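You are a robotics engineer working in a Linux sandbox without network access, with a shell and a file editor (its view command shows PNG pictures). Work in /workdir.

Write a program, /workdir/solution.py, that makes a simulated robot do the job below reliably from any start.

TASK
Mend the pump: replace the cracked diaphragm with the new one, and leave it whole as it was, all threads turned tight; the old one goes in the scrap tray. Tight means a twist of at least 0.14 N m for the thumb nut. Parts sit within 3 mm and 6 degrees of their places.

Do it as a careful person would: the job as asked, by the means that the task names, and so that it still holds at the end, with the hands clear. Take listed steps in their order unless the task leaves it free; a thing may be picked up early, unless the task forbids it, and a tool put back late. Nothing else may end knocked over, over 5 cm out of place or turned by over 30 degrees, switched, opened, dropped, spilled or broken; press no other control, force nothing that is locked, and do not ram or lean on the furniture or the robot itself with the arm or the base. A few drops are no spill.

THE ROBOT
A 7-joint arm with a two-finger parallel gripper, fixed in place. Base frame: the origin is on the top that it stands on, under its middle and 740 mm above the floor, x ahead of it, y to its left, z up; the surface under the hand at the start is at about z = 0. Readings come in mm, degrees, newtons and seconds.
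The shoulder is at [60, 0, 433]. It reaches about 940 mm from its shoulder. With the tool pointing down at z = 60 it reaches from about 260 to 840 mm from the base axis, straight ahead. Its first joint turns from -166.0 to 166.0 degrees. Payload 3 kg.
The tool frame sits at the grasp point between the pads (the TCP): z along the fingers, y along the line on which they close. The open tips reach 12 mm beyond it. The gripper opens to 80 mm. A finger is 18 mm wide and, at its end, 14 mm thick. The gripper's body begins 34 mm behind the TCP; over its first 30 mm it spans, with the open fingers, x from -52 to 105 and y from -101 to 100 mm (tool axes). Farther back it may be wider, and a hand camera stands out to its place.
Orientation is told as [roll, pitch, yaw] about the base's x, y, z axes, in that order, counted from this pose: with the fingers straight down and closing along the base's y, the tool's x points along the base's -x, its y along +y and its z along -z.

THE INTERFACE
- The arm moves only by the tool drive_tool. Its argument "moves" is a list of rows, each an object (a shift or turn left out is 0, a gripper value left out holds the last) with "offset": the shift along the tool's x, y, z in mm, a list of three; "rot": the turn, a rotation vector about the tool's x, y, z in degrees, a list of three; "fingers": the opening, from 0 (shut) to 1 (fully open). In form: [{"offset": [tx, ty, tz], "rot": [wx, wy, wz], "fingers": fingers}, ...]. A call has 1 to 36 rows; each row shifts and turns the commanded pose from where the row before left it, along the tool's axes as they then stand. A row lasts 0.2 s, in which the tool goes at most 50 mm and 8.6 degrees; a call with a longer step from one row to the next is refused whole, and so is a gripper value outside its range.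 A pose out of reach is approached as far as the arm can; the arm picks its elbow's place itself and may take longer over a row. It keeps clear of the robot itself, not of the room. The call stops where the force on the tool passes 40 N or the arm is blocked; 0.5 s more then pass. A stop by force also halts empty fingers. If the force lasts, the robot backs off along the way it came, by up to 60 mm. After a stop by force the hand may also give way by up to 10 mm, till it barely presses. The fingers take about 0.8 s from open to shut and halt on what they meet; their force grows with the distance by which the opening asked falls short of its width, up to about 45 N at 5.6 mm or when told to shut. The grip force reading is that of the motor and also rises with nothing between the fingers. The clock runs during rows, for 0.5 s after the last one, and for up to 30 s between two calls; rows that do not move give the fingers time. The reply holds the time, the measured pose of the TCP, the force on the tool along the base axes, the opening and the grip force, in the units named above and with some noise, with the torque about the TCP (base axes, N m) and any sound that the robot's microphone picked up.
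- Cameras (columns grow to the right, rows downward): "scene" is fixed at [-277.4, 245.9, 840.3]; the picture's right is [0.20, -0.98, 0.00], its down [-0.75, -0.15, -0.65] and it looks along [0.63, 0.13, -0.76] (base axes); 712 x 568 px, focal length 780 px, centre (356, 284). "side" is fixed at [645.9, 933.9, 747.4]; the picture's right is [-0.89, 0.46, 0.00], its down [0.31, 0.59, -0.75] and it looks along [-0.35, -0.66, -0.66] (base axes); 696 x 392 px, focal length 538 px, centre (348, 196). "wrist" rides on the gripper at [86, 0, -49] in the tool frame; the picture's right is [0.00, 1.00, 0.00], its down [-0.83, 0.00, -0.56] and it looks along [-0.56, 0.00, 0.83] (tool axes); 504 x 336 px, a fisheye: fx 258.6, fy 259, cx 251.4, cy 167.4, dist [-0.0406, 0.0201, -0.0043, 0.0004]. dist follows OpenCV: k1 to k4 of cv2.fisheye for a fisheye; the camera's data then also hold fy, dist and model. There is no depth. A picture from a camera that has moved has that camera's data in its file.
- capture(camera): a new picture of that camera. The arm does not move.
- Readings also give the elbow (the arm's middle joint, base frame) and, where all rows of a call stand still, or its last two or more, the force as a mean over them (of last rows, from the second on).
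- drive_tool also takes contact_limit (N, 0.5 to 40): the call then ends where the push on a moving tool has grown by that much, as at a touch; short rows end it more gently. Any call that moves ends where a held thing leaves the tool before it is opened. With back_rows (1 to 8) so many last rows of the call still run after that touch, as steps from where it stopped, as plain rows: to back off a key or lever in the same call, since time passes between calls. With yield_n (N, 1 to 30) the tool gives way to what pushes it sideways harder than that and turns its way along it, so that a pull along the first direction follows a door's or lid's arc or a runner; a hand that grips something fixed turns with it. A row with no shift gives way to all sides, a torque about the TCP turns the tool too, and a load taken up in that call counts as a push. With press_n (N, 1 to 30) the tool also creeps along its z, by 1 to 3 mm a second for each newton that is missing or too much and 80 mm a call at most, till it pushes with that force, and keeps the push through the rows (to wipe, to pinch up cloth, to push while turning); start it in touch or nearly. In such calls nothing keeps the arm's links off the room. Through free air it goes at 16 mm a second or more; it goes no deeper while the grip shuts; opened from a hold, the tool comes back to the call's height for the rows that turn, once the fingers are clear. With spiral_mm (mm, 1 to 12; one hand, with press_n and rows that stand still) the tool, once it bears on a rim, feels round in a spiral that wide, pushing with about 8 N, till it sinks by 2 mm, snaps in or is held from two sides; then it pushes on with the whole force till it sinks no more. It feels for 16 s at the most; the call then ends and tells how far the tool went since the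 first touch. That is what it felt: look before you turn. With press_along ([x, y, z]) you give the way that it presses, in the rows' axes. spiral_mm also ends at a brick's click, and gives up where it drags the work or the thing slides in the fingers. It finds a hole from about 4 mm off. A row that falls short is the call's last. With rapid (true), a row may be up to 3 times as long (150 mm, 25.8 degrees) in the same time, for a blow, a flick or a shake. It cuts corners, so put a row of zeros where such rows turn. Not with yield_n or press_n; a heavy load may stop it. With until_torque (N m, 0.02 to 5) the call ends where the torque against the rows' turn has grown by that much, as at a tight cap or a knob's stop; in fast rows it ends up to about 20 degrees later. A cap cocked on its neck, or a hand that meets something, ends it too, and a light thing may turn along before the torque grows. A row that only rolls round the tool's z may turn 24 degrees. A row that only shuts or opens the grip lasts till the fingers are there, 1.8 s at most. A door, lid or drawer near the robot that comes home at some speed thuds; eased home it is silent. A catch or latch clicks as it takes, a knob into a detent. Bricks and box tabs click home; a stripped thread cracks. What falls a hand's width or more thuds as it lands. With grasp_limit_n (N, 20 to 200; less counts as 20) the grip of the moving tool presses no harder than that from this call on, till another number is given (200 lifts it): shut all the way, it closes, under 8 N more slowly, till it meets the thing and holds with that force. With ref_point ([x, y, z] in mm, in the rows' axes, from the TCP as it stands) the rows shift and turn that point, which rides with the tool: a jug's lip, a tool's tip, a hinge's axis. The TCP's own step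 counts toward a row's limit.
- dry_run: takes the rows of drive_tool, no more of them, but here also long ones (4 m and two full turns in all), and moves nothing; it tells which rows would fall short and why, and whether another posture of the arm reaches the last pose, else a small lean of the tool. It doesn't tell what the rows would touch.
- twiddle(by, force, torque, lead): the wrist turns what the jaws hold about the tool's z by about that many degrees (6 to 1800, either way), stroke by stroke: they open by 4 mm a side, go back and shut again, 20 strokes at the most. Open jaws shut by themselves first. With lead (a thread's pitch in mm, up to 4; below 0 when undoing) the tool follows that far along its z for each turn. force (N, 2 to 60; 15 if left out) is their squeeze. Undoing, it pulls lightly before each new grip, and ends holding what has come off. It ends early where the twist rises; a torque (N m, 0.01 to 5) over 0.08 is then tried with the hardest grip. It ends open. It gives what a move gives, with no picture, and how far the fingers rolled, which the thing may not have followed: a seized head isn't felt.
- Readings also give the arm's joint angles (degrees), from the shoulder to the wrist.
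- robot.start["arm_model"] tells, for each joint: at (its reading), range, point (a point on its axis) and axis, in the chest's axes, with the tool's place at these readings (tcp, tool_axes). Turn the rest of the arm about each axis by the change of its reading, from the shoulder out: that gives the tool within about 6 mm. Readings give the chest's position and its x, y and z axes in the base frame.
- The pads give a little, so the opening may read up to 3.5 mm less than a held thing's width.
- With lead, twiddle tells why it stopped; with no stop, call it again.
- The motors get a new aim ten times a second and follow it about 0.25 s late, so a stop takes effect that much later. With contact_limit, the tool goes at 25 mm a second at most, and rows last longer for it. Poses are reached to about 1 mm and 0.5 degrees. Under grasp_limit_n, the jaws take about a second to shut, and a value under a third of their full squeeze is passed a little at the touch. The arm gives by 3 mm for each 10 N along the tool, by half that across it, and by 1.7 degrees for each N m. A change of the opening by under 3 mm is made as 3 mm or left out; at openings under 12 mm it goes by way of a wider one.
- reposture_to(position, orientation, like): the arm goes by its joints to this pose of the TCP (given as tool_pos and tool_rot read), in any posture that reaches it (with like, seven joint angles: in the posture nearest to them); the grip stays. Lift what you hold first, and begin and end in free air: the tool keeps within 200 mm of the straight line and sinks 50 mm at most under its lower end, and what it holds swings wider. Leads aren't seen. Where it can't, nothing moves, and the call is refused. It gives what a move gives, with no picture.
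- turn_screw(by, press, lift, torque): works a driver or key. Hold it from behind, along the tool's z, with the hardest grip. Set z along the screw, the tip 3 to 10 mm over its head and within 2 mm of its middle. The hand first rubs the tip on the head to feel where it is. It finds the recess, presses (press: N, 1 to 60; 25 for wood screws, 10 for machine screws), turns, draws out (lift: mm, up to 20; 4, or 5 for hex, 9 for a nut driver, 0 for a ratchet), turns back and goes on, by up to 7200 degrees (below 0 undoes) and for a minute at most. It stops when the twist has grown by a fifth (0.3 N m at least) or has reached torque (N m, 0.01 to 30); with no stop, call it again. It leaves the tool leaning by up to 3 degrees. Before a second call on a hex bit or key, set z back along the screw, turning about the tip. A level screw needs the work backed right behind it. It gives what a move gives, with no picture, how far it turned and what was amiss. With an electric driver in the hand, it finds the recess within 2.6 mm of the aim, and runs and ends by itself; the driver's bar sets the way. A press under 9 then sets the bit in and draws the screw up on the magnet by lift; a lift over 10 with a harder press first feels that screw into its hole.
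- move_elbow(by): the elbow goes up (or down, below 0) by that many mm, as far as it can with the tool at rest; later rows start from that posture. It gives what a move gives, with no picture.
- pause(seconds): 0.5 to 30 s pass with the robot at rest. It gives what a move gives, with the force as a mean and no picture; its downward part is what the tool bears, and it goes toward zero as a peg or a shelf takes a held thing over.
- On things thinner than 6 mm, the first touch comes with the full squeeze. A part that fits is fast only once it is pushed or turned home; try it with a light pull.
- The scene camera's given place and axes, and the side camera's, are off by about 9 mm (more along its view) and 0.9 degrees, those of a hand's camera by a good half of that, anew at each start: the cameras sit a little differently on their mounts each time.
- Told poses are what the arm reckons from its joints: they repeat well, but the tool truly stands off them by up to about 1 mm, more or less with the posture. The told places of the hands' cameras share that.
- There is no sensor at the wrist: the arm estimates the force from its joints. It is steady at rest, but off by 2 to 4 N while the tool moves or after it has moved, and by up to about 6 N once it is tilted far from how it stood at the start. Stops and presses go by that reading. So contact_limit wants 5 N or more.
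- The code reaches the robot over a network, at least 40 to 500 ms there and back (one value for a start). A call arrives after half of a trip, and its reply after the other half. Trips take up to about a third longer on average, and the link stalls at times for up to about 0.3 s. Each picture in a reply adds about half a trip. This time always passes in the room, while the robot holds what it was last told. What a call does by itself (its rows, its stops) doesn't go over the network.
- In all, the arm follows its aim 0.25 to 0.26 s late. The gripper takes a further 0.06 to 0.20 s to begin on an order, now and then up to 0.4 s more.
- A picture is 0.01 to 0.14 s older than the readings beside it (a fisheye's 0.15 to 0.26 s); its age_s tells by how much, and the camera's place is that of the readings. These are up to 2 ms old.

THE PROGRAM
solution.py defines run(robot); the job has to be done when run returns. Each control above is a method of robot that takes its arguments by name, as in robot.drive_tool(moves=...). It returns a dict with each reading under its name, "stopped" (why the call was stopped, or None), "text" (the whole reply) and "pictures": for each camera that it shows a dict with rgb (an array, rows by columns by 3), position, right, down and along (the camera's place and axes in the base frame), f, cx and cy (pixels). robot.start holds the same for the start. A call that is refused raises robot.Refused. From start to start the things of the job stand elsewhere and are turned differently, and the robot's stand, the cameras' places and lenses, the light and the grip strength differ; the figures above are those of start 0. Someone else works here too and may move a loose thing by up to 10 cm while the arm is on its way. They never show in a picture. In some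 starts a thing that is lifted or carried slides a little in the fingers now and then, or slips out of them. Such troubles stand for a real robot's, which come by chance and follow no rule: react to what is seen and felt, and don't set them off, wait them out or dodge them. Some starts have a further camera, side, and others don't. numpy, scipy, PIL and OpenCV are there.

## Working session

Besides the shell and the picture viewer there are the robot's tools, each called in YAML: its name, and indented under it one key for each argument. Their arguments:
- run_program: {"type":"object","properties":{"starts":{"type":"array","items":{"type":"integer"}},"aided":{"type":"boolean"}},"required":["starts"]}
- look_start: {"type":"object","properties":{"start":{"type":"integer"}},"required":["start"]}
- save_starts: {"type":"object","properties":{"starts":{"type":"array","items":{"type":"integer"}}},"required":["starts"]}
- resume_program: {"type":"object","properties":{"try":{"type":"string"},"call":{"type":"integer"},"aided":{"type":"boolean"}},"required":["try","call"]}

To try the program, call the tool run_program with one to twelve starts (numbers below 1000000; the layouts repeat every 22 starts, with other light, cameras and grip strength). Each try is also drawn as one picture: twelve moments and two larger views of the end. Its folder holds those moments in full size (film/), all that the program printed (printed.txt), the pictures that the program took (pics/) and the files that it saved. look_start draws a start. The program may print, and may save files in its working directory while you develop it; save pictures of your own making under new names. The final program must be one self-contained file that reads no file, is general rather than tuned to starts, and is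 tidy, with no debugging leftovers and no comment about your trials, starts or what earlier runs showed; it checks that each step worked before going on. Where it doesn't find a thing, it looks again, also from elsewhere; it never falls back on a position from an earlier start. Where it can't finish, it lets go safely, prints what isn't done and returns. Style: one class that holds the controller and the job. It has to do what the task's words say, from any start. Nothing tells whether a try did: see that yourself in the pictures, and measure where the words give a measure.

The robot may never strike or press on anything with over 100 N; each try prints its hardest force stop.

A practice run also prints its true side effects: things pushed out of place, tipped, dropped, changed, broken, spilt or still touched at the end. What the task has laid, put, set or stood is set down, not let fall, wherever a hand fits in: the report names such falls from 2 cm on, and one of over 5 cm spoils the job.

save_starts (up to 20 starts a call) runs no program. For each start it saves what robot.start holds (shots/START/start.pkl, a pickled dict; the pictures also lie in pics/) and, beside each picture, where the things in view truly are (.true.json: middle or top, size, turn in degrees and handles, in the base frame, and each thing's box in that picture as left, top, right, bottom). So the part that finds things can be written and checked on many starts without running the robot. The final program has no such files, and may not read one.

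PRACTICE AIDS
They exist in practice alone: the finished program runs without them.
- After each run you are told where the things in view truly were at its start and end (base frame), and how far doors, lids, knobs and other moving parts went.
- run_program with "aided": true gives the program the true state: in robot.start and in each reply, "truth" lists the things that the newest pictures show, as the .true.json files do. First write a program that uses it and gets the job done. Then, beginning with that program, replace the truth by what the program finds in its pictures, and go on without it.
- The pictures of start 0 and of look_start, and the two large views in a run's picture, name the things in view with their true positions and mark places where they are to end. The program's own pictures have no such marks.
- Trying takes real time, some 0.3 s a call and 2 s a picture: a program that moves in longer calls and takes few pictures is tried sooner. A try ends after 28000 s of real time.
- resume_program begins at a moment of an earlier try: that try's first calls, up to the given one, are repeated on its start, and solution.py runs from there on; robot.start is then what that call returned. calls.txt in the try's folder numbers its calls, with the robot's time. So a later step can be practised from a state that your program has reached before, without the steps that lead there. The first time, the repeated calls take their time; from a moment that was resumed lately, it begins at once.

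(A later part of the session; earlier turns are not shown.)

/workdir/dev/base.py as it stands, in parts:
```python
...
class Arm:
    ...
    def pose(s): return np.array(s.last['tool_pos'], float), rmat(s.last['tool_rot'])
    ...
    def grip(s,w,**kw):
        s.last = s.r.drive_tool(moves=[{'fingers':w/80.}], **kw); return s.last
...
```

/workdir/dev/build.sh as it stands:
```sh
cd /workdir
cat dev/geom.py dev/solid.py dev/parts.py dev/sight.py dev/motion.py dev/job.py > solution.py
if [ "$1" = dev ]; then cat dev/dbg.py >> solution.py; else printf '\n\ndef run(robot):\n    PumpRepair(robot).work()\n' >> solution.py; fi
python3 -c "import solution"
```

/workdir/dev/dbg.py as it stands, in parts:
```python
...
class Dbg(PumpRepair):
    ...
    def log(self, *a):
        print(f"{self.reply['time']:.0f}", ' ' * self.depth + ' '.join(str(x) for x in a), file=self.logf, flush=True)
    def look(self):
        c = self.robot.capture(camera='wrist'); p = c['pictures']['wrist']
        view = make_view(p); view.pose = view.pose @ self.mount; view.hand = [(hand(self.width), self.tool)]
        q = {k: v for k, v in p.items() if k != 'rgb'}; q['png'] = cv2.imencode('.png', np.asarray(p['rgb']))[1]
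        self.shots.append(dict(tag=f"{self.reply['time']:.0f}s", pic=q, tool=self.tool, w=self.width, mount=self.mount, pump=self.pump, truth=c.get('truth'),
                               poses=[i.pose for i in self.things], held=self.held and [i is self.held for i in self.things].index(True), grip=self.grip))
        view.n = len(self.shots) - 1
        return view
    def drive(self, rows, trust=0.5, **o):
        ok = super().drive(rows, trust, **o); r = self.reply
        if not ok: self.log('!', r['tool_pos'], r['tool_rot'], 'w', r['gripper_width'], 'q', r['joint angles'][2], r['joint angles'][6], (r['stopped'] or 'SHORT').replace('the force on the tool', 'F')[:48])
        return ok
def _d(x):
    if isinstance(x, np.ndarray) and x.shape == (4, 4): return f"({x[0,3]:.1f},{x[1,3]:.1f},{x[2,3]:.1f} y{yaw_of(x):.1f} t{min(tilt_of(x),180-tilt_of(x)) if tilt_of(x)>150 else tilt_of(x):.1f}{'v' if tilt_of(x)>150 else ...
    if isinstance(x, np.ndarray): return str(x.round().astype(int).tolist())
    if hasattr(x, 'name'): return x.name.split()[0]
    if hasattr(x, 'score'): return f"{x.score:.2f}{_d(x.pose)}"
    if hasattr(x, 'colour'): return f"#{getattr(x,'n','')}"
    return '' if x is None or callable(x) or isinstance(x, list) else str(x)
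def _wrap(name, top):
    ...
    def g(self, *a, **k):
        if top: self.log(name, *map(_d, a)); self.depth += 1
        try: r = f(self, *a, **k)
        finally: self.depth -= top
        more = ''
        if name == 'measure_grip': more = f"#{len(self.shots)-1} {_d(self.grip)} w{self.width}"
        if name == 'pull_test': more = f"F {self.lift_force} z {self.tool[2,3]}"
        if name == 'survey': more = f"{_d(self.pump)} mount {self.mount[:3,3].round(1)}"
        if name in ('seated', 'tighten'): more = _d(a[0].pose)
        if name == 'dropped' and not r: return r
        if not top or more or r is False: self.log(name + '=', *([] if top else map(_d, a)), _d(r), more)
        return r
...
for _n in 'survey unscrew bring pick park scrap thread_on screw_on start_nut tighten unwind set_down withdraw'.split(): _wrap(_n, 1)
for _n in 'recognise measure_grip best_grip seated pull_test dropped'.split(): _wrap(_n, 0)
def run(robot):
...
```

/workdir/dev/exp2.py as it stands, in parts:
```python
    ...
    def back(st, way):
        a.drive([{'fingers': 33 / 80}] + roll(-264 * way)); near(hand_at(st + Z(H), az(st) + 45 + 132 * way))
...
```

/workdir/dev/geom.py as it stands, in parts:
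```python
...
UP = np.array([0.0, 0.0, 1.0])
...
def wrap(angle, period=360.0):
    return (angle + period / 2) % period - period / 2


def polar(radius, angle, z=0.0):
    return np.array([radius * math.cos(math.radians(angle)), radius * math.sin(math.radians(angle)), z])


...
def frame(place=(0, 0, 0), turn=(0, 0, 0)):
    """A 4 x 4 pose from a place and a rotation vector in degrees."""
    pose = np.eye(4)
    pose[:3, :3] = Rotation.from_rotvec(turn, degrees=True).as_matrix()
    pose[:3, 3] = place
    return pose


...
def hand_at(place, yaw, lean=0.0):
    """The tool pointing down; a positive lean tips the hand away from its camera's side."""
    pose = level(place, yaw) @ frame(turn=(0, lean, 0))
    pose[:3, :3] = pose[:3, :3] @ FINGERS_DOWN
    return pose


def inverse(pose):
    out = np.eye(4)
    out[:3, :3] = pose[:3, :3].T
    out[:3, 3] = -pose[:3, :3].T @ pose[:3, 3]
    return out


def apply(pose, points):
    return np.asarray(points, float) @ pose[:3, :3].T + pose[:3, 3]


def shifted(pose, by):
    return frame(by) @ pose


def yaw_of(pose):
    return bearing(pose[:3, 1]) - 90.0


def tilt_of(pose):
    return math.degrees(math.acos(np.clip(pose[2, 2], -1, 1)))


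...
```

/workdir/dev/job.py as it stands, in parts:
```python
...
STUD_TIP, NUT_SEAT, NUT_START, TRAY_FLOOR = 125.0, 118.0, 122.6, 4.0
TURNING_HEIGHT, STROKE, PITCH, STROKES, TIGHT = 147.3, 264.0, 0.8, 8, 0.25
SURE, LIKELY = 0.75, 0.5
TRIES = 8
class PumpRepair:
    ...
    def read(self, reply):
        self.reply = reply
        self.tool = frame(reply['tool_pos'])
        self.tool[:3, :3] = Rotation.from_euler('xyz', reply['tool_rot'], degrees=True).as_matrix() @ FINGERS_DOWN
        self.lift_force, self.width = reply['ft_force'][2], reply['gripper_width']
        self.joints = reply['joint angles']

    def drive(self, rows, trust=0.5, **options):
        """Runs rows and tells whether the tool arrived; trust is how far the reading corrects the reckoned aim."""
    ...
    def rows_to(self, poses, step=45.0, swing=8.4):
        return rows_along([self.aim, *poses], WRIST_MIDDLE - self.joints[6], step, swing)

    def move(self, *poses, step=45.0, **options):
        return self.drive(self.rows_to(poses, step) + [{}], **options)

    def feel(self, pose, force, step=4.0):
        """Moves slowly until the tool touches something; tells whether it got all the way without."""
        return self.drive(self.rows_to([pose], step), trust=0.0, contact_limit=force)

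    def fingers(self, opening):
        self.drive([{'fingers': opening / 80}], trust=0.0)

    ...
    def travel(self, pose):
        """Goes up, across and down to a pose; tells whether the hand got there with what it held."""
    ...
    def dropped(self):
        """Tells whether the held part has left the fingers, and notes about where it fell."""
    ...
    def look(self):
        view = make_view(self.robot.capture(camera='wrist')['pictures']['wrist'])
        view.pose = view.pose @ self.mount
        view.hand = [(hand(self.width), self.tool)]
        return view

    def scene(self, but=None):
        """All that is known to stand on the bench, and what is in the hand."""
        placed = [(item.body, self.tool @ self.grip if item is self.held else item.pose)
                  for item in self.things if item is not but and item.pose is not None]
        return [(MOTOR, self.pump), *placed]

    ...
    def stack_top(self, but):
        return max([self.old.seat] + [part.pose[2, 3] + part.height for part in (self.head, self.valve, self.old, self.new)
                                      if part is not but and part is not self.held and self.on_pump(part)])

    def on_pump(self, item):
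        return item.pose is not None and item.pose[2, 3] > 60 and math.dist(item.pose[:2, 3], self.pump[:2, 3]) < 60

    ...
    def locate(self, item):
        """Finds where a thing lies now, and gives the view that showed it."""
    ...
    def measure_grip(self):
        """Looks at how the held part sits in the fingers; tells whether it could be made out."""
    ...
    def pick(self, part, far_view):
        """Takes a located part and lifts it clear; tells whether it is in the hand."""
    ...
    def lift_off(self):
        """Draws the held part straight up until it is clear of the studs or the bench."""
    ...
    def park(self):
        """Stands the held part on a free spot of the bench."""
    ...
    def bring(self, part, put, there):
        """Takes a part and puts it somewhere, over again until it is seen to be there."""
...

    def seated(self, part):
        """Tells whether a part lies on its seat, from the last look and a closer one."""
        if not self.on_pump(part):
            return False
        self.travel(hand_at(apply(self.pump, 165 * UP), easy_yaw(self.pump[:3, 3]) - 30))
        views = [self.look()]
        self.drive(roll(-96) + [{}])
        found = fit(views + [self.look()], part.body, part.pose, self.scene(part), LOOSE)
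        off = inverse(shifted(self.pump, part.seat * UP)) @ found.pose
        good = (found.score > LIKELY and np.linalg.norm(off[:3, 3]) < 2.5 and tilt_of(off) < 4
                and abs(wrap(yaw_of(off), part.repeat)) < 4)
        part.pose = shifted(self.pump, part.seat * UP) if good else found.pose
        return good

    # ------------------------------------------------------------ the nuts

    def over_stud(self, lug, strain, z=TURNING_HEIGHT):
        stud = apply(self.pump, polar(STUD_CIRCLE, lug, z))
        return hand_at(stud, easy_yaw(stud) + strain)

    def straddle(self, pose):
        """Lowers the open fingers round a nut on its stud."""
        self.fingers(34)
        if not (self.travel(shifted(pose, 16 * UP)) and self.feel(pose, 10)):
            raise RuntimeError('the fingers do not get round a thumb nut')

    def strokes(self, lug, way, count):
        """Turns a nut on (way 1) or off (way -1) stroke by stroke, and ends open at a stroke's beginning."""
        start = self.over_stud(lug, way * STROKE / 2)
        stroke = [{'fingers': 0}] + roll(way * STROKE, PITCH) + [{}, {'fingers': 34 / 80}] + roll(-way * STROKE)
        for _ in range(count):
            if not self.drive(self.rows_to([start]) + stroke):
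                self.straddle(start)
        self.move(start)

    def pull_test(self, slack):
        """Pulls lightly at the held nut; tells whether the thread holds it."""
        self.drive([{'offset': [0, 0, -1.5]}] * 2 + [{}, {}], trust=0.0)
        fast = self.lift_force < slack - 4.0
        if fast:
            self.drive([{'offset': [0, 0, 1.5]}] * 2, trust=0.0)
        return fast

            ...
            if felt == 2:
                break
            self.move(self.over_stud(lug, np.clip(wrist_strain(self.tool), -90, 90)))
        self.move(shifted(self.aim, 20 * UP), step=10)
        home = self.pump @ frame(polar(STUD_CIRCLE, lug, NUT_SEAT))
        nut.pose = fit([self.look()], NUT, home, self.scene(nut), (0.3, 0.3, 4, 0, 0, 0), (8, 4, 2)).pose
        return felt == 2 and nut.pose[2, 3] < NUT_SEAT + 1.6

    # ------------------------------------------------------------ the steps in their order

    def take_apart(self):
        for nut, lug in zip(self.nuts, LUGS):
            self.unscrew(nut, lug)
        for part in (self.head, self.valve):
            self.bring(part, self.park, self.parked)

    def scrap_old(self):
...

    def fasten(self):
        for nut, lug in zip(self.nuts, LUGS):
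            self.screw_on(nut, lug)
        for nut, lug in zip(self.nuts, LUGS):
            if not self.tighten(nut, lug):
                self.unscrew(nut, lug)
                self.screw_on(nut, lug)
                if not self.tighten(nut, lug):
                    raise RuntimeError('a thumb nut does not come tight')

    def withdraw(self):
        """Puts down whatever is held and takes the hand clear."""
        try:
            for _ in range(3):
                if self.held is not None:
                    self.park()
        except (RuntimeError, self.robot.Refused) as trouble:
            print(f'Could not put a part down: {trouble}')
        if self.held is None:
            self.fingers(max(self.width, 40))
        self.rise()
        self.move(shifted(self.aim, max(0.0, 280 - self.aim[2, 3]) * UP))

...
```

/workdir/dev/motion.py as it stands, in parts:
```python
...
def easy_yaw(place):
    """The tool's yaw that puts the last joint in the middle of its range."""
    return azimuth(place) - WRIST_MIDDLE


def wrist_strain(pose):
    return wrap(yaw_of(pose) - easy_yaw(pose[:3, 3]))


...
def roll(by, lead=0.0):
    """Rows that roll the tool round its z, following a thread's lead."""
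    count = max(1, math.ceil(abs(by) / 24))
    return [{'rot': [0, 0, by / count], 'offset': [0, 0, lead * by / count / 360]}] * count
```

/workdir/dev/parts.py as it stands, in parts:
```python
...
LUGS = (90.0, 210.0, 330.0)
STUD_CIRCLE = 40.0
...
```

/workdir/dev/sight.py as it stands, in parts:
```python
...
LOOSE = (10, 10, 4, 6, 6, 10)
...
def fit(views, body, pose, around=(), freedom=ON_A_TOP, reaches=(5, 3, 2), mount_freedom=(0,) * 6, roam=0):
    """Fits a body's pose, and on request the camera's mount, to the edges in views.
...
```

```bash
cd /workdir; grep -h -i -B1 -A1 "twid\|rolled" runs/01[12]_*/log.txt runs/01[12]_*/printed.txt 2>/dev/null | cut -c1-330 | head -50; grep twiddle runs/015_start4/calls.txt | head -14 | tr '\n' ';'; sed -n '/screw_on/,$p' runs/015_start16/log.txt | cut -c1-110 | grep -v "best_grip\|measure"| head -60
```

```text
  back 122.5 [500.0, 56.9, 144.2] [0.0, 0.1, -152.2] F [-0.3, -0.1, -1.3] T 0.01 w 32.6 g 0.0 q -73.7 106.9  ([500.0, 55.0, 135.0], 37.0, 0)
twiddle 154.5 [499.7, 54.9, 144.2] [-0.2, -0.2, 44.2] F [-1.3, 0.1, 0.1] T 0.0 w 37.7 g 0.0 q -57.6 -84.4 the twist at the wrist rose to the torque asked for ['stopped', 'text', 'time', 'tool_pos', 'tool_rot', 'ft_force', 'mean force', 'wrist_torque', 'gripper_width', 'grip_force', 'joint angles', 'elbow', 'chest position', 'che
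tool_pos: [499.7, 54.9, 144.2]
--
elbow: [189.9, 213.0, 643.9]
chest posit ['stops so far: 6, the hardest at 68 N\nfingers rolled: 226.0\nstrokes: 4\nstopped: the twist at the wrist rose to the torque asked for'] ([500.0, 55.0, 135.0], 149.0, 0)
at nut 1 161.9 [465.5, -5.3, 144.6] [-0.1, 0.0, -111.7] F [-0.1, 0.4, -1.6] T 0.11 w 34.0 g 0.1 q -68.8 57.5 
--
  back 253.7 [465.3, -5.2, 142.7] [-0.2, 0.0, -160.0] F [-0.2, -0.5, -2.3] T 0.06 w 33.7 g 0.1 q 67.4 -147.5  ([465.0, -5.0, 134.0], -83.0, 0)
twiddle 305.2 [465.6, -5.2, 144.5] [0.2, 0.2, -14.9] F [-0.3, -0.3, 0.5] T -0.05 w 37.7 g 0.1 q -2.0 11.0 the twist at the wrist rose to the torque asked for ['stopped', 'text', 'time', 'tool_pos', 'tool_rot', 'ft_force', 'mean force', 'wrist_torque', 'gripper_width', 'grip_force', 'joint angles', 'elbow', 'chest position', 'che
tool_pos: [465.6, -5.2, 144.5]
--
elbow: [227.0, 3.0, 713.7]
chest position:  ['stops so far: 7, the hardest at 68 N\nfingers rolled: 262.0\nstrokes: 7\nstopped: the twist at the wrist rose to the torque asked for'] ([465.0, -5.0, 133.0], -60.0, 0)
at nut 2 311.2 [534.7, -5.6, 144.9] [-0.1, 0.2, -111.5] F [-1.0, -0.6, -0.8] T 0.02 w 34.0 g 0.1 q -15.2 96.3 
--
  back 391.2 [534.7, -6.0, 144.7] [0.3, 0.0, -160.1] F [0.6, -1.2, -0.5] T -0.01 w 33.7 g 0.0 q 39.8 -165.9  ([535.0, -5.0, 134.0], 152.0, 0)
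twiddle 437.5 [534.6, -5.4, 144.3] [-0.2, -0.3, -136.1] F [-0.3, -0.7, -2.0] T 0.15 w 37.7 g 0.0 q -27.3 111.4  ['stopped', 'text', 'time', 'tool_pos', 'tool_rot', 'ft_force', 'mean force', 'wrist_torque', 'gripper_width', 'grip_force', 'joint angles', 'elbow', 'chest position', 'chest axes', 'stops so far', 'fingers rolled', 's
tool_pos: [534.6, -5.4, 144.3]
--
elbow: [253.0, 75.8, 685.0]
chest  ['stops so far: 8, the hardest at 68 N\nfingers rolled: 720.0\nstrokes: 5'] ([535.0, -5.0, 132.0], 149.0, 0)
twiddle 488.8 [535.2, -4.9, 144.9] [-0.6, 0.2, -136.2] F [-0.2, -1.1, 0.1] T 0.03 w 37.7 g 0.0 q -27.2 110.6  ['stopped', 'text', 'time', 'tool_pos', 'tool_rot', 'ft_force', 'mean force', 'wrist_torque', 'gripper_width', 'grip_force', 'joint angles', 'elbow', 'chest position', 'chest axes', 'stops so far', 'fingers rolled', 'str
tool_pos: [535.2, -4.9, 144.9]
--
elbow: [253.0, 75.1, 686.1]
chest pos ['stops so far: 8, the hardest at 68 N\nfingers rolled: 720.0\nstrokes: 5'] ([535.0, -5.0, 131.0], 149.0, 0)
twiddle 522.2 [535.1, -5.2, 144.5] [0.5, 0.0, 26.6] F [1.0, -0.2, -1.2] T 0.03 w 37.7 g 0.0 q 3.5 -25.4 the twist at the wrist rose to the torque asked for ['stopped', 'text', 'time', 'tool_pos', 'tool_rot', 'ft_force', 'mean force', 'wrist_torque', 'gripper_width', 'grip_force', 'joint angles', 'elbow', 'chest position', 'chest
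tool_pos: [535.1, -5.2, 144.5]
--
elbow: [256.1, -11.0, 694.1]
chest position ['stops so far: 8, the hardest at 68 N\nfingers rolled: 114.0\nstrokes: 4\nstopped: the twist at the wrist rose to the torque asked for'] ([535.0, -5.0, 131.0], 17.0, 0)
--
  7 137.2 [500.2, 55.3, 146.6] [-0.1, -0.2, -176.0] F [-0.4, -0.4, -1.5] T -0.14 w 33.0 g 0.1 q 30.0 -150.4  ([500.0, 55.0, 131.0], 165.0, 0)
twiddle 166.6 [500.0, 54.8, 145.1] [-0.1, -0.1, -39.3] F [0.2, -0.7, -0.2] T -0.02 w 37.7 g 0.0 q -9.8 37.2 the twist at the wrist rose to the torque asked for 296.0 4 ([500.0, 55.0, 131.0], -145.0, 0)
at nut 1 174.5 [464.7, -4.8, 147.0] [-0.2, -0.3, -87.7] F [-0.4, -0.5, -1.9] T 0.13 w 34.0 g 0.0 q -16.3 72.0 
--
  7 302.6 [465.9, -5.6, 146.3] [-0.3, -0.3, 176.0] F [-0.1, 0.1, -2.5] T -0.09 w 33.0 g 0.0 q 36.3 -144.4  ([465.0, -5.0, 131.0], 157.0, 0)
twiddle 351.7 [465.3, -5.2, 146.4] [0.0, 0.1, -32.3] F [-1.1, 0.1, -2.0] T -0.07 w 38.1 g 0.0 q -6.0 25.0 the twist at the wrist rose to the torque asked for 436.0 6 ([465.0, -5.0, 131.0], -151.0, 0)
at nut 2 359.6 [534.5, -4.5, 147.0] [0.1, 0.0, -87.6] F [0.7, -0.7, -1.9] T 0.17 w 34.0 g 0.0 q -16.0 72.6 
--
  7 486.4 [535.1, -5.8, 146.3] [0.1, 0.1, 175.8] F [-0.2, -1.0, -1.5] T -0.12 w 33.0 g 0.1 q 33.4 -147.4  ([535.0, -5.0, 131.0], 150.0, 0)
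twiddle 526.0 [534.7, -5.1, 145.5] [0.0, -0.3, -117.7] F [-1.8, 0.3, -0.4] T 0.03 w 37.7 g 0.0 q -24.8 95.7 the twist at the wrist rose to the torque asked for 337.0 5 ([535.0, -5.0, 131.0], -160.0, 0)
333 806.6 s twiddle;335 852.7 s twiddle;337 898.9 s twiddle;339 936.9 s twiddle;341 971.5 s twiddle;343 1016.2 s twiddle;345 1046.1 s twiddle;347 1080.2 s twiddle;349 1119.9 s twiddle;351 1145.7 s twiddle;353 1187.9 s twiddle;355 1230.1 s twiddle;423 1439.8 s twiddle;425 1470.2 s twiddle;481 screw_on thumb 90.0
483  recognise= #61 thumb 1.00(610.8,-118.6,0.0 y60.6 t0.0) 
483  pick thumb #61
497  start_nut 90.0
507   ! [449.7, -44.4, 149.9] [0.0, -0.1, 170.9] w 23.7 q 20.0 -158.6 stopped in row 8: F changed by as much a
512   pull_test= -0.2 True F 3.6 z 149.1
562 screw_on thumb 210.0
564  recognise= #64 thumb 1.00(610.9,-47.9,0.0 y67.3 t0.0) 
564  pick thumb #64
579  start_nut 210.0
588   ! [415.6, -104.7, 149.2] [-0.3, -0.2, 160.9] w 24.1 q 16.9 -161.7 stopped in row 7: F changed by as much
593   pull_test= -1.2 True F 5.8 z 148.6
643 screw_on thumb 330.0
645  recognise= #67 thumb 1.00(341.1,-206.0,0.0 y-20.4 t0.0) 
645  pick thumb #67
659  start_nut 330.0
669   ! [483.4, -103.8, 150.7] [0.3, 0.0, 163.4] w 24.1 q 33.3 -148.0 stopped in row 6: F changed by as much a
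675   pull_test= -0.4 True F -3.5 z 149.1
724 tighten thumb 90.0
1148 tighten= True (450.4,-43.8,118.2 y0.0 t0.0)
1148 tighten thumb 210.0
1475 tighten= False (413.9,-106.2,119.7 y0.0 t0.0)
1475 unscrew thumb 210.0
1538  pull_test= 0.8 False F 0.0 z 151.3
1539  bring thumb  
1539   park
1542    ! [515.2, -112.0, 190.4] [0.5, 0.2, 95.9] w 0.0 q 47.0 -84.1 stopped in row 10: the held thing left th
1542    dropped= True 
1543   recognise= #73 thumb 0.00 
1554   recognise= #77 thumb 0.00 
1555   recognise= #78 thumb 0.55(488.3,-107.3,158.0 y-179.9 t0.0v) 
1557   recognise= #79 thumb 0.63(483.4,-103.3,158.0 y-179.7 t0.0v) 
1557   pick thumb #79
1557 withdraw
```

```bash
cd /workdir; cat dev/exp3.py; sed -n 30,64p dev/exp2.py
```

```text
def run(robot):
    a = Arm(robot); T = robot.start['truth']
    def go(poses): 
        rows = rows_along([a.aim] + poses) + [{}]
        return all(a.drive(rows[i:i + 36]) for i in range(0, len(rows), 36))
    try:
        f = max((pump_in(make_view(p)) for p in robot.start['pictures'].values()), key=lambda f: f.score)
        c = f.pose[:3, 3]; mid = easy_yaw(c)
        go([hand_at(c + LOFTY * UP, mid - 120)]); a.shot('s'); a.log('s')
        for i in range(2): a.drive(roll(-120) + [{}]); a.shot('s'); a.log('s')
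        f = max((pump_in(make_view(s['pic'])) for s in a.shots), key=lambda f: f.score)
        c = f.pose[:3, 3]
        for i in range(3):
            go([hand_at(c + polar(35, 120 * i, CRUISE), mid + 120 - 120 * i)]); a.shot('n'); a.log('n')
        go([hand_at(c + CRUISE * UP, mid)])
        t = [t for t in T if t['name'] == 'scrap'][0]; tray = level([*t['top'][:2], 0], t['yaw'])
        if np.linalg.norm(tray[:2, 3] - [60, 0]) < 230:
            for x, y in ((0, 0), (-25, 0), (-38, 0), (-30, 18), (-30, -18)):
                for lean in (0, 12, 24):
                    out = []
                    for yaw in range(-120, 121, 30):
                        p = apply(tray, (x, y, 18 + lean / 3)); az = azimuth(p)
                        g = frame(p, polar(lean, az + 90)) @ hand_at((0, 0, 0), easy_yaw(p) + yaw)
                        rows = rows_along([a.aim] + way_down(g))
                        tx = robot.dry_run(moves=rows)['text'] if len(rows) <= 36 else 'long'
                        out.append('OK' if 'every row' in tx else 'body' if 'body' in tx else 'jnt' if 'joint' in tx else tx[:40])
                    print(x, y, p.round(), lean, out, file=a.logf, flush=True)
    finally: pickle.dump(a.shots, open('shots.pkl', 'wb'))
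            off = np.array([(0, 0, 0), (1.2, 0, 0), (0, 1.8, 0)][k]) * (mode == 'A')
            for z in (160, 153): near(hand_at(st + off + Z(z), mid + 132), 4, trust=0.7)
            near(hand_at(st + off + Z(140), mid + 132), 1.0, contact_limit=6, trust=0); a.log('touch', nut(st))
            for i in range(7):
                a.drive([{'fingers': 0}] + roll(264, 0.8), trust=0); a.log('stroke %d' % i)
                back(st, 1)
            a.log('  7', nut(st))
            if mode == 'A':
                a.drive(roll(132))
                for i in range(3):
                    a.read(robot.twiddle(by=720, force=15, torque=(0.2, 0.3, 0.45)[k], lead=0.8)); a.aim = a.tool
                    a.log('twiddle', a.reply['fingers rolled'], a.reply['strokes'], nut(st))
                    if a.reply['stopped']: break
            elif k == 0:
                for j in range(3):
                    a.drive([{'fingers': 0}], trust=0); n = 0
                    for i in range(22):
                        a.drive(roll(12, 0.8), trust=0); a.log('  step', nut(st), a.reply.get('sound'))
                        n += abs(a.reply['wrist_torque'][2]) > 0.45
                        if n > 3: break
                    if n > 3: a.fingers(33); break
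                    back(st, 1)
            elif mode == 'B':
                for j in range(3):
                    a.drive([{'fingers': 0}] + roll(264, 0.8), trust=0, grasp_limit_n=20 if k == 1 else 200); a.log('  hard', nut(st), a.extra(), [x for x in a.reply if 'sou' in x or 'hear' in x])
                    back(st, 1)
                a.drive([{}], grasp_limit_n=200)
            else:
                for j in range(4):
                    a.drive([{'fingers': 0}], trust=0)
                    ok = a.drive([dict(r, rot=[0, 0, 8 if k == 1 else 24]) for r in roll(264, 0.3)] * (3 if k == 1 else 1), trust=0, until_torque=0.25); a.log('  until', nut(st))
                    if not ok: a.fingers(33); break
                    back(st, 1)
            near(shifted(a.tool, Z(35)), 20)
    finally: pickle.dump(a.shots, open('shots.pkl', 'wb'))
```

```bash
cd /workdir; for r in runs/012_*; do echo $r; grep -h "  step\|  hard\|  until\|  7 " $r/log.txt | sed -E 's/\[[-0-9., ]+\] \[[-0-9.]+, [-0-9.]+, ([-0-9.]+)\]/yaw \1/; s/F \[[-0-9., ]+\]//; s/q [-0-9.]+ [-0-9.]+//; s/\(\[[0-9.]+, [-0-9.]+, /(/' | cut -c1-150 | head -42; done
```

```text
runs/012_start2
  7 141.0 yaw -150.8  T -0.1 w 33.7 g 0.0   (131.0], 77.0, 0)
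  step 142.8 yaw -162.9  T -0.23 w 23.6 g 39.9   (131.0], 64.0, 0) None
  step 143.7 yaw -174.6  T -0.18 w 23.6 g 40.1   (131.0], 52.0, 0) None
  step 145.3 yaw 173.3  T -0.2 w 23.6 g 40.0   (131.0], 40.0, 0) None
  step 146.2 yaw 161.2  T -0.25 w 23.6 g 39.3   (131.0], 28.0, 0) None
  step 147.8 yaw 149.2  T -0.02 w 23.6 g 40.7   (131.0], 16.0, 0) None
  step 148.7 yaw 137.1  T -0.23 w 23.6 g 39.5   (131.0], 4.0, 0) None
  step 149.5 yaw 125.0  T -0.23 w 23.6 g 40.5   (131.0], -8.0, 0) None
  step 150.4 yaw 113.2  T 0.01 w 23.6 g 39.8   (131.0], -20.0, 0) None
  step 151.2 yaw 101.1  T -0.16 w 23.6 g 39.7   (131.0], -32.0, 0) None
  step 152.1 yaw 89.4  T -0.09 w 23.6 g 39.5   (131.0], -44.0, 0) None
  step 153.0 yaw 77.1  T -0.18 w 23.6 g 40.3   (131.0], -56.0, 0) None
  step 153.8 yaw 65.1  T -0.09 w 23.6 g 40.2   (131.0], -68.0, 0) None
  step 154.7 yaw 52.9  T -0.1 w 23.6 g 39.4   (131.0], -81.0, 0) None
  step 155.6 yaw 41.2  T -0.26 w 23.6 g 40.3   (131.0], -92.0, 0) None
  step 156.4 yaw 29.1  T -0.08 w 23.6 g 39.7   (131.0], -105.0, 0) None
  step 157.3 yaw 17.3  T -0.16 w 23.6 g 40.2   (131.0], -116.0, 0) None
  step 158.1 yaw 5.1  T -0.17 w 23.6 g 39.8   (131.0], -129.0, 0) None
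  step 159.0 yaw -6.6  T -0.26 w 23.6 g 40.1   (131.0], -140.0, 0) None
  step 159.8 yaw -18.9  T -0.25 w 23.6 g 40.0   (131.0], -153.0, 0) None
  step 160.7 yaw -31.0  T -0.14 w 23.6 g 39.1   (131.0], -165.0, 0) None
  step 161.6 yaw -42.8  T -0.15 w 23.6 g 40.0   (131.0], -177.0, 0) None
  step 162.4 yaw -54.9  T -0.19 w 23.6 g 39.5   (131.0], 171.0, 0) None
  step 169.2 yaw -162.6  T -0.11 w 23.8 g 39.9   (131.0], 159.0, 0) None
  step 170.0 yaw -174.7  T -0.13 w 23.8 g 40.0   (131.0], 147.0, 0) None
  step 170.9 yaw 173.7  T -0.08 w 23.8 g 39.9   (131.0], 135.0, 0) None
  step 171.8 yaw 161.4  T -0.13 w 23.8 g 39.3   (131.0], 123.0, 0) None
  step 172.8 yaw 149.4  T -0.15 w 23.8 g 40.3   (131.0], 111.0, 0) None
  step 173.7 yaw 137.4  T -0.21 w 23.8 g 40.2   (131.0], 98.0, 0) None
  step 174.6 yaw 125.5  T -0.1 w 23.8 g 40.3   (131.0], 87.0, 0) None
  step 175.4 yaw 113.3  T -0.24 w 23.8 g 40.0   (131.0], 74.0, 0) None
  step 176.3 yaw 101.2  T 0.01 w 23.8 g 40.6   (131.0], 62.0, 0) None
  step 177.2 yaw 89.5  T -0.27 w 23.8 g 40.1   (131.0], 50.0, 0) None
  step 178.8 yaw 77.5  T -0.2 w 23.8 g 39.8   (131.0], 38.0, 0) None
  step 179.7 yaw 65.7  T 0.14 w 23.8 g 39.4   (131.0], 27.0, 0) None
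  step 180.5 yaw 53.8  T -0.02 w 23.8 g 39.9   (131.0], 15.0, 0) None
  step 181.4 yaw 41.6  T -0.1 w 24.1 g 40.3   (131.0], 13.0, 0) None
  step 182.2 yaw 29.5  T -0.07 w 23.6 g 39.7   (131.0], 13.0, 0) None
  step 183.1 yaw 18.1  T 0.07 w 23.9 g 39.8   (131.0], 13.0, 0) None
  step 184.7 yaw 5.6  T -0.2 w 23.9 g 40.0   (131.0], 13.0, 0) None
  step 185.6 yaw -5.6  T 0.22 w 23.8 g 40.1   (131.0], 13.0, 0) None
  step 186.5 yaw -18.2  T 0.1 w 24.1 g 39.8   (131.0], 13.0, 0) None
runs/012_start4
  7 160.5 yaw -130.8  T -0.16 w 33.6 g 0.1   (131.0], -112.0, 0)
  step 163.2 yaw -142.8  T -0.15 w 23.6 g 42.3   (131.0], -125.0, 0) None
  step 164.6 yaw -154.6  T -0.29 w 23.6 g 41.9   (131.0], -137.0, 0) None
  step 165.9 yaw -166.8  T -0.11 w 23.6 g 42.1   (131.0], -149.0, 0) None
  step 167.4 yaw -178.6  T -0.13 w 23.6 g 42.0   (131.0], -161.0, 0) None
  step 168.7 yaw 169.3  T -0.19 w 23.6 g 42.2   (131.0], -173.0, 0) None
  step 170.1 yaw 157.3  T -0.34 w 23.6 g 42.2   (131.0], 175.0, 0) None
  step 171.4 yaw 145.2  T -0.22 w 23.6 g 42.3   (131.0], 163.0, 0) None
  step 172.8 yaw 133.1  T -0.3 w 23.6 g 42.0   (131.0], 151.0, 0) None
  step 174.1 yaw 121.0  T -0.27 w 23.6 g 41.8   (131.0], 139.0, 0) None
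  step 175.5 yaw 109.1  T -0.16 w 23.6 g 41.9   (131.0], 127.0, 0) None
  step 176.8 yaw 97.3  T -0.24 w 23.6 g 41.9   (131.0], 115.0, 0) None
  step 178.2 yaw 85.0  T -0.19 w 23.6 g 42.2   (131.0], 102.0, 0) None
  step 179.6 yaw 73.2  T -0.2 w 23.6 g 41.8   (131.0], 90.0, 0) None
  step 180.9 yaw 61.4  T -0.21 w 23.6 g 41.9   (131.0], 79.0, 0) None
  step 182.2 yaw 49.3  T -0.07 w 23.6 g 41.9   (131.0], 66.0, 0) None
  step 183.8 yaw 37.5  T -0.29 w 23.6 g 41.8   (131.0], 54.0, 0) None
  step 185.2 yaw 25.3  T -0.21 w 23.6 g 42.3   (131.0], 42.0, 0) None
  step 186.5 yaw 13.4  T -0.15 w 23.6 g 41.5   (131.0], 30.0, 0) None
  step 187.9 yaw 1.4  T -0.16 w 23.6 g 42.3   (131.0], 18.0, 0) None
  step 190.0 yaw -10.7  T -0.17 w 23.6 g 42.0   (131.0], 6.0, 0) None
  step 192.1 yaw -22.8  T -0.36 w 23.6 g 42.1   (131.0], -6.0, 0) None
  step 193.5 yaw -34.9  T -0.22 w 23.6 g 41.5   (131.0], -18.0, 0) None
  step 201.8 yaw -142.5  T -0.26 w 23.8 g 41.7   (131.0], -31.0, 0) None
  step 203.1 yaw -154.7  T -0.31 w 23.8 g 42.0   (131.0], -43.0, 0) None
  step 204.5 yaw -166.2  T -0.23 w 23.7 g 42.1   (131.0], -55.0, 0) None
  step 205.8 yaw -177.9  T 0.12 w 23.7 g 42.0   (131.0], -66.0, 0) None
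  step 207.2 yaw 169.9  T -0.02 w 24.1 g 42.2   (131.0], -70.0, 0) None
  step 208.6 yaw 157.6  T 0.05 w 23.6 g 41.5   (131.0], -70.0, 0) None
  step 209.9 yaw 146.4  T 0.27 w 23.8 g 42.2   (131.0], -70.0, 0) None
  step 211.3 yaw 133.7  T -0.14 w 23.8 g 42.0   (131.0], -70.0, 0) None
  step 212.7 yaw 122.3  T 0.15 w 23.6 g 42.0   (131.0], -70.0, 0) None
  step 214.1 yaw 109.9  T 0.27 w 24.1 g 42.1   (131.0], -70.0, 0) None
  step 215.4 yaw 97.6  T -0.12 w 23.6 g 42.0   (131.0], -70.0, 0) None
  step 216.8 yaw 86.0  T 0.16 w 23.8 g 41.9   (131.0], -70.0, 0) None
  step 218.1 yaw 73.7  T -0.15 w 23.8 g 41.9   (131.0], -70.0, 0) None
  step 219.5 yaw 62.5  T 0.09 w 23.6 g 42.0   (131.0], -70.0, 0) None
  step 220.8 yaw 50.2  T 0.02 w 24.1 g 41.8   (131.0], -70.0, 0) None
  step 222.2 yaw 37.5  T -0.19 w 23.6 g 41.8   (131.0], -70.0, 0) None
  step 223.5 yaw 26.4  T 0.28 w 23.8 g 42.2   (131.0], -70.0, 0) None
  step 224.9 yaw 13.8  T 0.0 w 23.8 g 42.3   (131.0], -70.0, 0) None
  step 227.0 yaw 2.4  T 0.42 w 23.6 g 41.6   (131.0], -70.0, 0) None
runs/012_start5
  7 137.2 yaw -176.0  T -0.14 w 33.0 g 0.1   (131.0], 165.0, 0)
  7 302.6 yaw 176.0  T -0.09 w 33.0 g 0.0   (131.0], 157.0, 0)
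  7 486.4 yaw 175.8  T -0.12 w 33.0 g 0.1   (131.0], 150.0, 0)
```

```bash
cd /workdir; for r in runs/012_start2 runs/012_start4; do echo $r; grep -h "  hard\|  until\|  7 " $r/log.txt | sed -E 's/\[[-0-9., ]+\] \[[-0-9.]+, [-0-9.]+, ([-0-9.]+)\]/yaw \1/; s/F \[[-0-9., ]+\]//; s/q [-0-9.]+ [-0-9.]+//; s/\(\[[0-9.]+, [-0-9.]+, /(/' | cut -c1-190; done; cat runs/015_start4/printed.txt; ls runs/015_start4/pics | head -3; du -sh runs
```

```text
runs/012_start2
  7 141.0 yaw -150.8  T -0.1 w 33.7 g 0.0   (131.0], 77.0, 0)
  7 350.6 yaw -143.8  T -0.21 w 33.7 g 0.0   (131.0], 29.0, 0)
  hard 354.3 yaw -48.3  T 0.03 w 24.1 g 18.6   (131.0], 123.0, 0) [] []
  hard 361.9 yaw -48.3  T -0.05 w 24.5 g 18.6   (131.0], 78.0, 0) [] []
  hard 369.4 yaw -48.0  T -0.2 w 24.5 g 20.2   (131.0], 78.0, 0) [] []
  7 505.6 yaw -145.0  T -0.12 w 33.7 g 0.0   (131.0], 30.0, 0)
  hard 508.9 yaw -48.8  T -0.21 w 23.9 g 40.0   (131.0], 125.0, 0) [] []
  hard 516.1 yaw -48.8  T -0.05 w 23.8 g 39.9   (131.0], 82.0, 0) [] []
  hard 523.3 yaw -49.2  T -0.08 w 23.8 g 39.8   (131.0], 82.0, 0) [] []
runs/012_start4
  7 160.5 yaw -130.8  T -0.16 w 33.6 g 0.1   (131.0], -112.0, 0)
  7 416.4 yaw -140.6  T -0.12 w 33.6 g 0.2   (131.0], -151.0, 0)
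  until 427.3 yaw -45.0  T -0.15 w 23.6 g 41.7   (131.0], -57.0, 0)
  until 436.1 yaw -172.7  T -0.04 w 23.7 g 41.9  stopped in row 5: the torque grew by the amount asked; the commanded p (131.0], -92.0, 0)
  7 583.0 yaw -140.3  T -0.11 w 33.1 g 0.1   (131.0], -160.0, 0)
  until 588.9 yaw -44.3  T -0.3 w 23.6 g 41.7   (131.0], -62.0, 0)
  until 597.0 yaw 169.0  T -0.1 w 23.8 g 42.1  stopped in row 4: the torque grew by the amount asked; the commanded p (131.0], -92.0, 0)
Stopped: a thumb nut does not come tight. Not done: turn the thumb nuts tight.
000_scene.json
000_scene.png
000_side.json
747M	runs
```

```bash
cd /workdir; python3 - <<'E'
s=open('dev/job.py').read()
a=s.index("    def pull_test"); b=s.index("    # ------------------------------------------------------------ the steps in their order")
new='''    def pull_test(self):
        """Pulls lightly at the held nut; tells whether the thread holds the hand back."""
        self.drive([{'offset': [0, 0, -2]}], trust=0.0)
        before = self.tool[2, 3]
        self.drive([{'offset': [0, 0, -1.5]}] * 2 + [{}], trust=0.0)
        return self.tool[2, 3] - before < 1.7

    def release_nut(self, lug, way):
        """Eases the pull on a nut, opens, and goes back to a stroke's beginning."""
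        self.drive([{'offset': [0, 0, 2]}] * 2 + [{'fingers': 34 / 80}], trust=0.0)
        self.move(self.over_stud(lug, way * STROKE / 2), swing=24)

    def hold_nut(self, nut):
        """Notes that the fingers hold a nut that stood loose on its stud."""
        self.held, self.grip = nut, frame((TURNING_HEIGHT - NUT_START) * UP, (0, 180, 0))

    def unscrew(self, nut, lug):
        """Turns a nut off its stud and stands it on the bench."""
        self.straddle(self.over_stud(lug, -STROKE / 2))
        self.strokes(lug, -1, STROKES)
        for _ in range(TRIES):
            self.drive([{'fingers': 0}] + roll(-STROKE, PITCH), trust=0.0)
            if not self.pull_test():
                break
            self.release_nut(lug, -1)
        else:
            raise RuntimeError('a thumb nut does not come off')
        self.hold_nut(nut)
        self.lift_off()
        self.bring(nut, self.park, self.parked)

    def catch(self, lug):
        """Gives the held nut its first turn on a stud; tells whether the thread has caught it."""
        self.drive([{'offset': [0, 0, 0.7]}] + roll(STROKE, PITCH), trust=0.0)
        if self.dropped():
            return False
        if self.pull_test():
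            self.held.pose, self.held = self.pump @ frame(polar(STUD_CIRCLE, lug, NUT_START)), None
            self.release_nut(lug, 1)
            return True
        self.feel(shifted(self.aim, 8 * UP), 15)
        self.dropped()
        return False

    def start_nut(self, lug):
        """Sets the held nut on its stud and starts it; a poor grip is first mended on the bench."""
        start = self.over_stud(lug, STROKE / 2, STUD_TIP + 16 + self.held.grip)
        for x, y in ((0, 0), (0, 0), (1.3, 0), (-1.3, 0), (0, 1.3), (0, -1.3)):
            if not self.travel(start):
                return False
            if not self.measure_grip() or tilt_of(start @ self.grip) > 6 or math.hypot(*self.grip[:2, 3]) > 2.8:
                break
            stud = apply(self.pump, polar(STUD_CIRCLE, lug, NUT_START) + (x, y, 0))
            tool = shifted(start, stud - (start @ self.grip)[:3, 3])
            if tool[2, 3] < TURNING_HEIGHT - 1.5:
                break
            for above in (12, 6):
                self.move(shifted(tool, above * UP), step=4, trust=0.7)
            if not self.dropped():
                self.feel(shifted(tool, -5 * UP), 6, step=1)
            if self.held is not None and not self.dropped() and self.catch(lug):
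                return True
            if self.held is None:
                return False
        self.park()
        return False

    def on_stud(self, nut, lug):
        place = apply(inverse(self.pump) @ nut.pose, (0, 0, 0))
        return tilt_of(nut.pose) < 12 and math.dist(place[:2], polar(STUD_CIRCLE, lug)[:2]) < 5 and 112 < place[2] < 129

    def screw_on(self, nut, lug):
        """Fetches a nut and runs it down its stud."""
        for _ in range(TRIES):
            view = self.locate(nut) if self.held is None else None
            if self.held is None and self.on_stud(nut, lug):
                self.straddle(self.over_stud(lug, STROKE / 2))
                self.fingers(0)
                self.hold_nut(nut)
                caught = self.catch(lug)
            else:
                caught = (self.held is not None or self.pick(nut, view)) and self.start_nut(lug)
            if caught:
                self.strokes(lug, 1, STROKES - 1)
                nut.pose = self.pump @ frame(polar(STUD_CIRCLE, lug, NUT_SEAT))
                return
        raise RuntimeError('a thumb nut does not catch on its stud')

    def tighten(self, lug):
        """Turns a nut on until it has twice running stood the twist that counts as tight; tells whether it did."""
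        start, felt = self.over_stud(lug, STROKE / 2), 0
        self.straddle(start)
        for _ in range(TRIES + 4):
            self.drive(self.rows_to([start], swing=24) + [{'fingers': 0}, {}])
            gripped = abs(self.width - self.nuts[0].width) < 3
            self.drive([{'rot': [0, 0, 12]}] * int(STROKE / 12), trust=0.0, until_torque=TIGHT)
            felt = felt + 1 if gripped and 'torque' in (self.reply['stopped'] or '') else 0
            self.fingers(34)
            if felt == 2:
                break
        return felt == 2

'''
s=s[:a]+new+s[b:]
a=s.index("    def seated(self, part)"); b=s.index("    # ------------------------------------------------------------ the nuts")
s=s[:a]+'''    def close_views(self):
        """Two views of the pump's top from close by."""
        place = self.pump[:3, 3]
        self.travel(hand_at(place + (self.stack_top(None) + 58) * UP, easy_yaw(place) - 60))
        first = self.look()
        self.drive(roll(-120) + [{}])
        return [first, self.look()]

    def at_home(self, part, home, views):
        """Tells whether views show a part at a pose."""
        found = fit(views, part.body, part.pose, self.scene(part), LOOSE)
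        off = inverse(home) @ found.pose
        good = (found.score > LIKELY and np.linalg.norm(off[:3, 3]) < 2.5 and tilt_of(off) < 4
                and abs(wrap(yaw_of(off), part.repeat)) < 4)
        part.pose = home if good else found.pose
        return good

    def seated(self, part):
        return self.on_pump(part) and self.at_home(part, shifted(self.pump, part.seat * UP), self.close_views())

'''+s[b:]
a=s.index("    def fasten"); b=s.index("    def withdraw")
s=s[:a]+'''    def fasten(self):
        loose = list(zip(self.nuts, LUGS))
        for again in range(3):
            for nut, lug in loose:
                if again:
                    self.unscrew(nut, lug)
                self.screw_on(nut, lug)
            tight = [self.tighten(lug) for _, lug in loose]
            views = self.close_views()
            loose = [(nut, lug) for (nut, lug), felt in zip(loose, tight)
                     if not (felt and self.at_home(nut, self.pump @ frame(polar(STUD_CIRCLE, lug, NUT_SEAT)), views))]
            if not loose:
                return
        raise RuntimeError('a thumb nut does not come tight')

'''+s[b:]
s=s.replace('''    def move(self, *poses, step=45.0, **options):
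        return self.drive(self.rows_to(poses, step) + [{}], **options)''','''    def move(self, *poses, step=45.0, swing=8.4, **options):
        return self.drive(self.rows_to(poses, step, swing) + [{}], **options)''')
s=s.replace("TIGHT = 147.3, 264.0, 0.8, 8, 0.25","TIGHT = 147.3, 264.0, 0.8, 8, 0.24")
open('dev/job.py','w').write(s)
E
grep -n "swing=24" dev/job.py
```

```text
546:        self.move(self.over_stud(lug, way * STROKE / 2), swing=24)
629:            self.drive(self.rows_to([start], swing=24) + [{'fingers': 0}, {}])
```

```bash
cd /workdir; python3 - <<'E'
s=open('dev/job.py').read()
s=s.replace('''    def move(self, *poses, step=45.0, swing=8.4, **options):
        return self.drive(self.rows_to(poses, step, swing) + [{}], **options)''','''    def move(self, *poses, step=45.0, **options):
        return self.drive(self.rows_to(poses, step) + [{}], **options)''')
s=s.replace('''        self.drive([{'offset': [0, 0, 2]}] * 2 + [{'fingers': 34 / 80}], trust=0.0)
        self.move(self.over_stud(lug, way * STROKE / 2), swing=24)
''','''        self.drive([{'offset': [0, 0, 2]}] * 2, trust=0.0)
        self.regrip(self.over_stud(lug, way * STROKE / 2))
''')
s=s.replace('''    def strokes(self''','''    def regrip(self, start):
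        """Opens and rolls the fingers back to a stroke's beginning."""
        self.drive([{'fingers': 34 / 80}] + roll(wrist_strain(self.aim) - wrist_strain(start)))
        self.move(start)

    def strokes(self''')
s=s.replace('''            self.drive(self.rows_to([start], swing=24) + [{'fingers': 0}, {}])
''','''            self.fingers(0)
''').replace('''            self.fingers(34)
            if felt == 2:
                break
        return felt == 2
''','''            if felt == 2:
                break
            self.regrip(start)
        self.fingers(34)
        return felt == 2
''').replace("tilt_of(off) < 4\n","tilt_of(off) < 6\n")
open('dev/job.py','w').write(s)
s=open('dev/dbg.py').read()
s=s.replace("grip=self.grip))","grip=self.grip, limits=self.ground is not None and (self.ground, self.walls)))")
s=s.replace("if name in ('seated', 'tighten'): more = _d(a[0].pose)","if name == 'tighten': more = ' '")
s=s.replace("measure_grip best_grip seated pull_test","measure_grip best_grip at_home pull_test")
s=s.replace("""        if not ok: self.log('!', r['tool_pos'], r['tool_rot'], 'w', r['gripper_width'], 'q', r['joint angles'][2], r['joint angles'][6], (r['stopped'] or 'SHORT').replace('the force on the tool', 'F')[:48])""",
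"""        why = (r['stopped'] or 'SHORT').replace('the force on the tool', 'F').replace('stopped in ', '')
        if not ok: self.log('!', r['tool_pos'], round(r['tool_rot'][2]), 'w', r['gripper_width'], 'q', round(r['joint angles'][2]), round(r['joint angles'][6]), why[:20] if 'changed' in why or 'torque' in why else why[:60])
        for k in r:
            if 'sound' in k or 'hear' in k or 'micro' in k: self.log('SOUND', r[k])""")
s=s.replace("        if name == 'dropped' and not r: return r","""        if name == 'dropped' and not r: return r
        if name == 'at_home': more = _d(self.lastfit)""")
s=s.replace("def run(robot):","""_fit = fit
def fit(*a, **k):
    Dbg.lastfit = _fit(*a, **k); return Dbg.lastfit
def run(robot):""")
open('dev/dbg.py','w').write(s)
E
sh dev/build.sh dev
```

```text
(no output)
```

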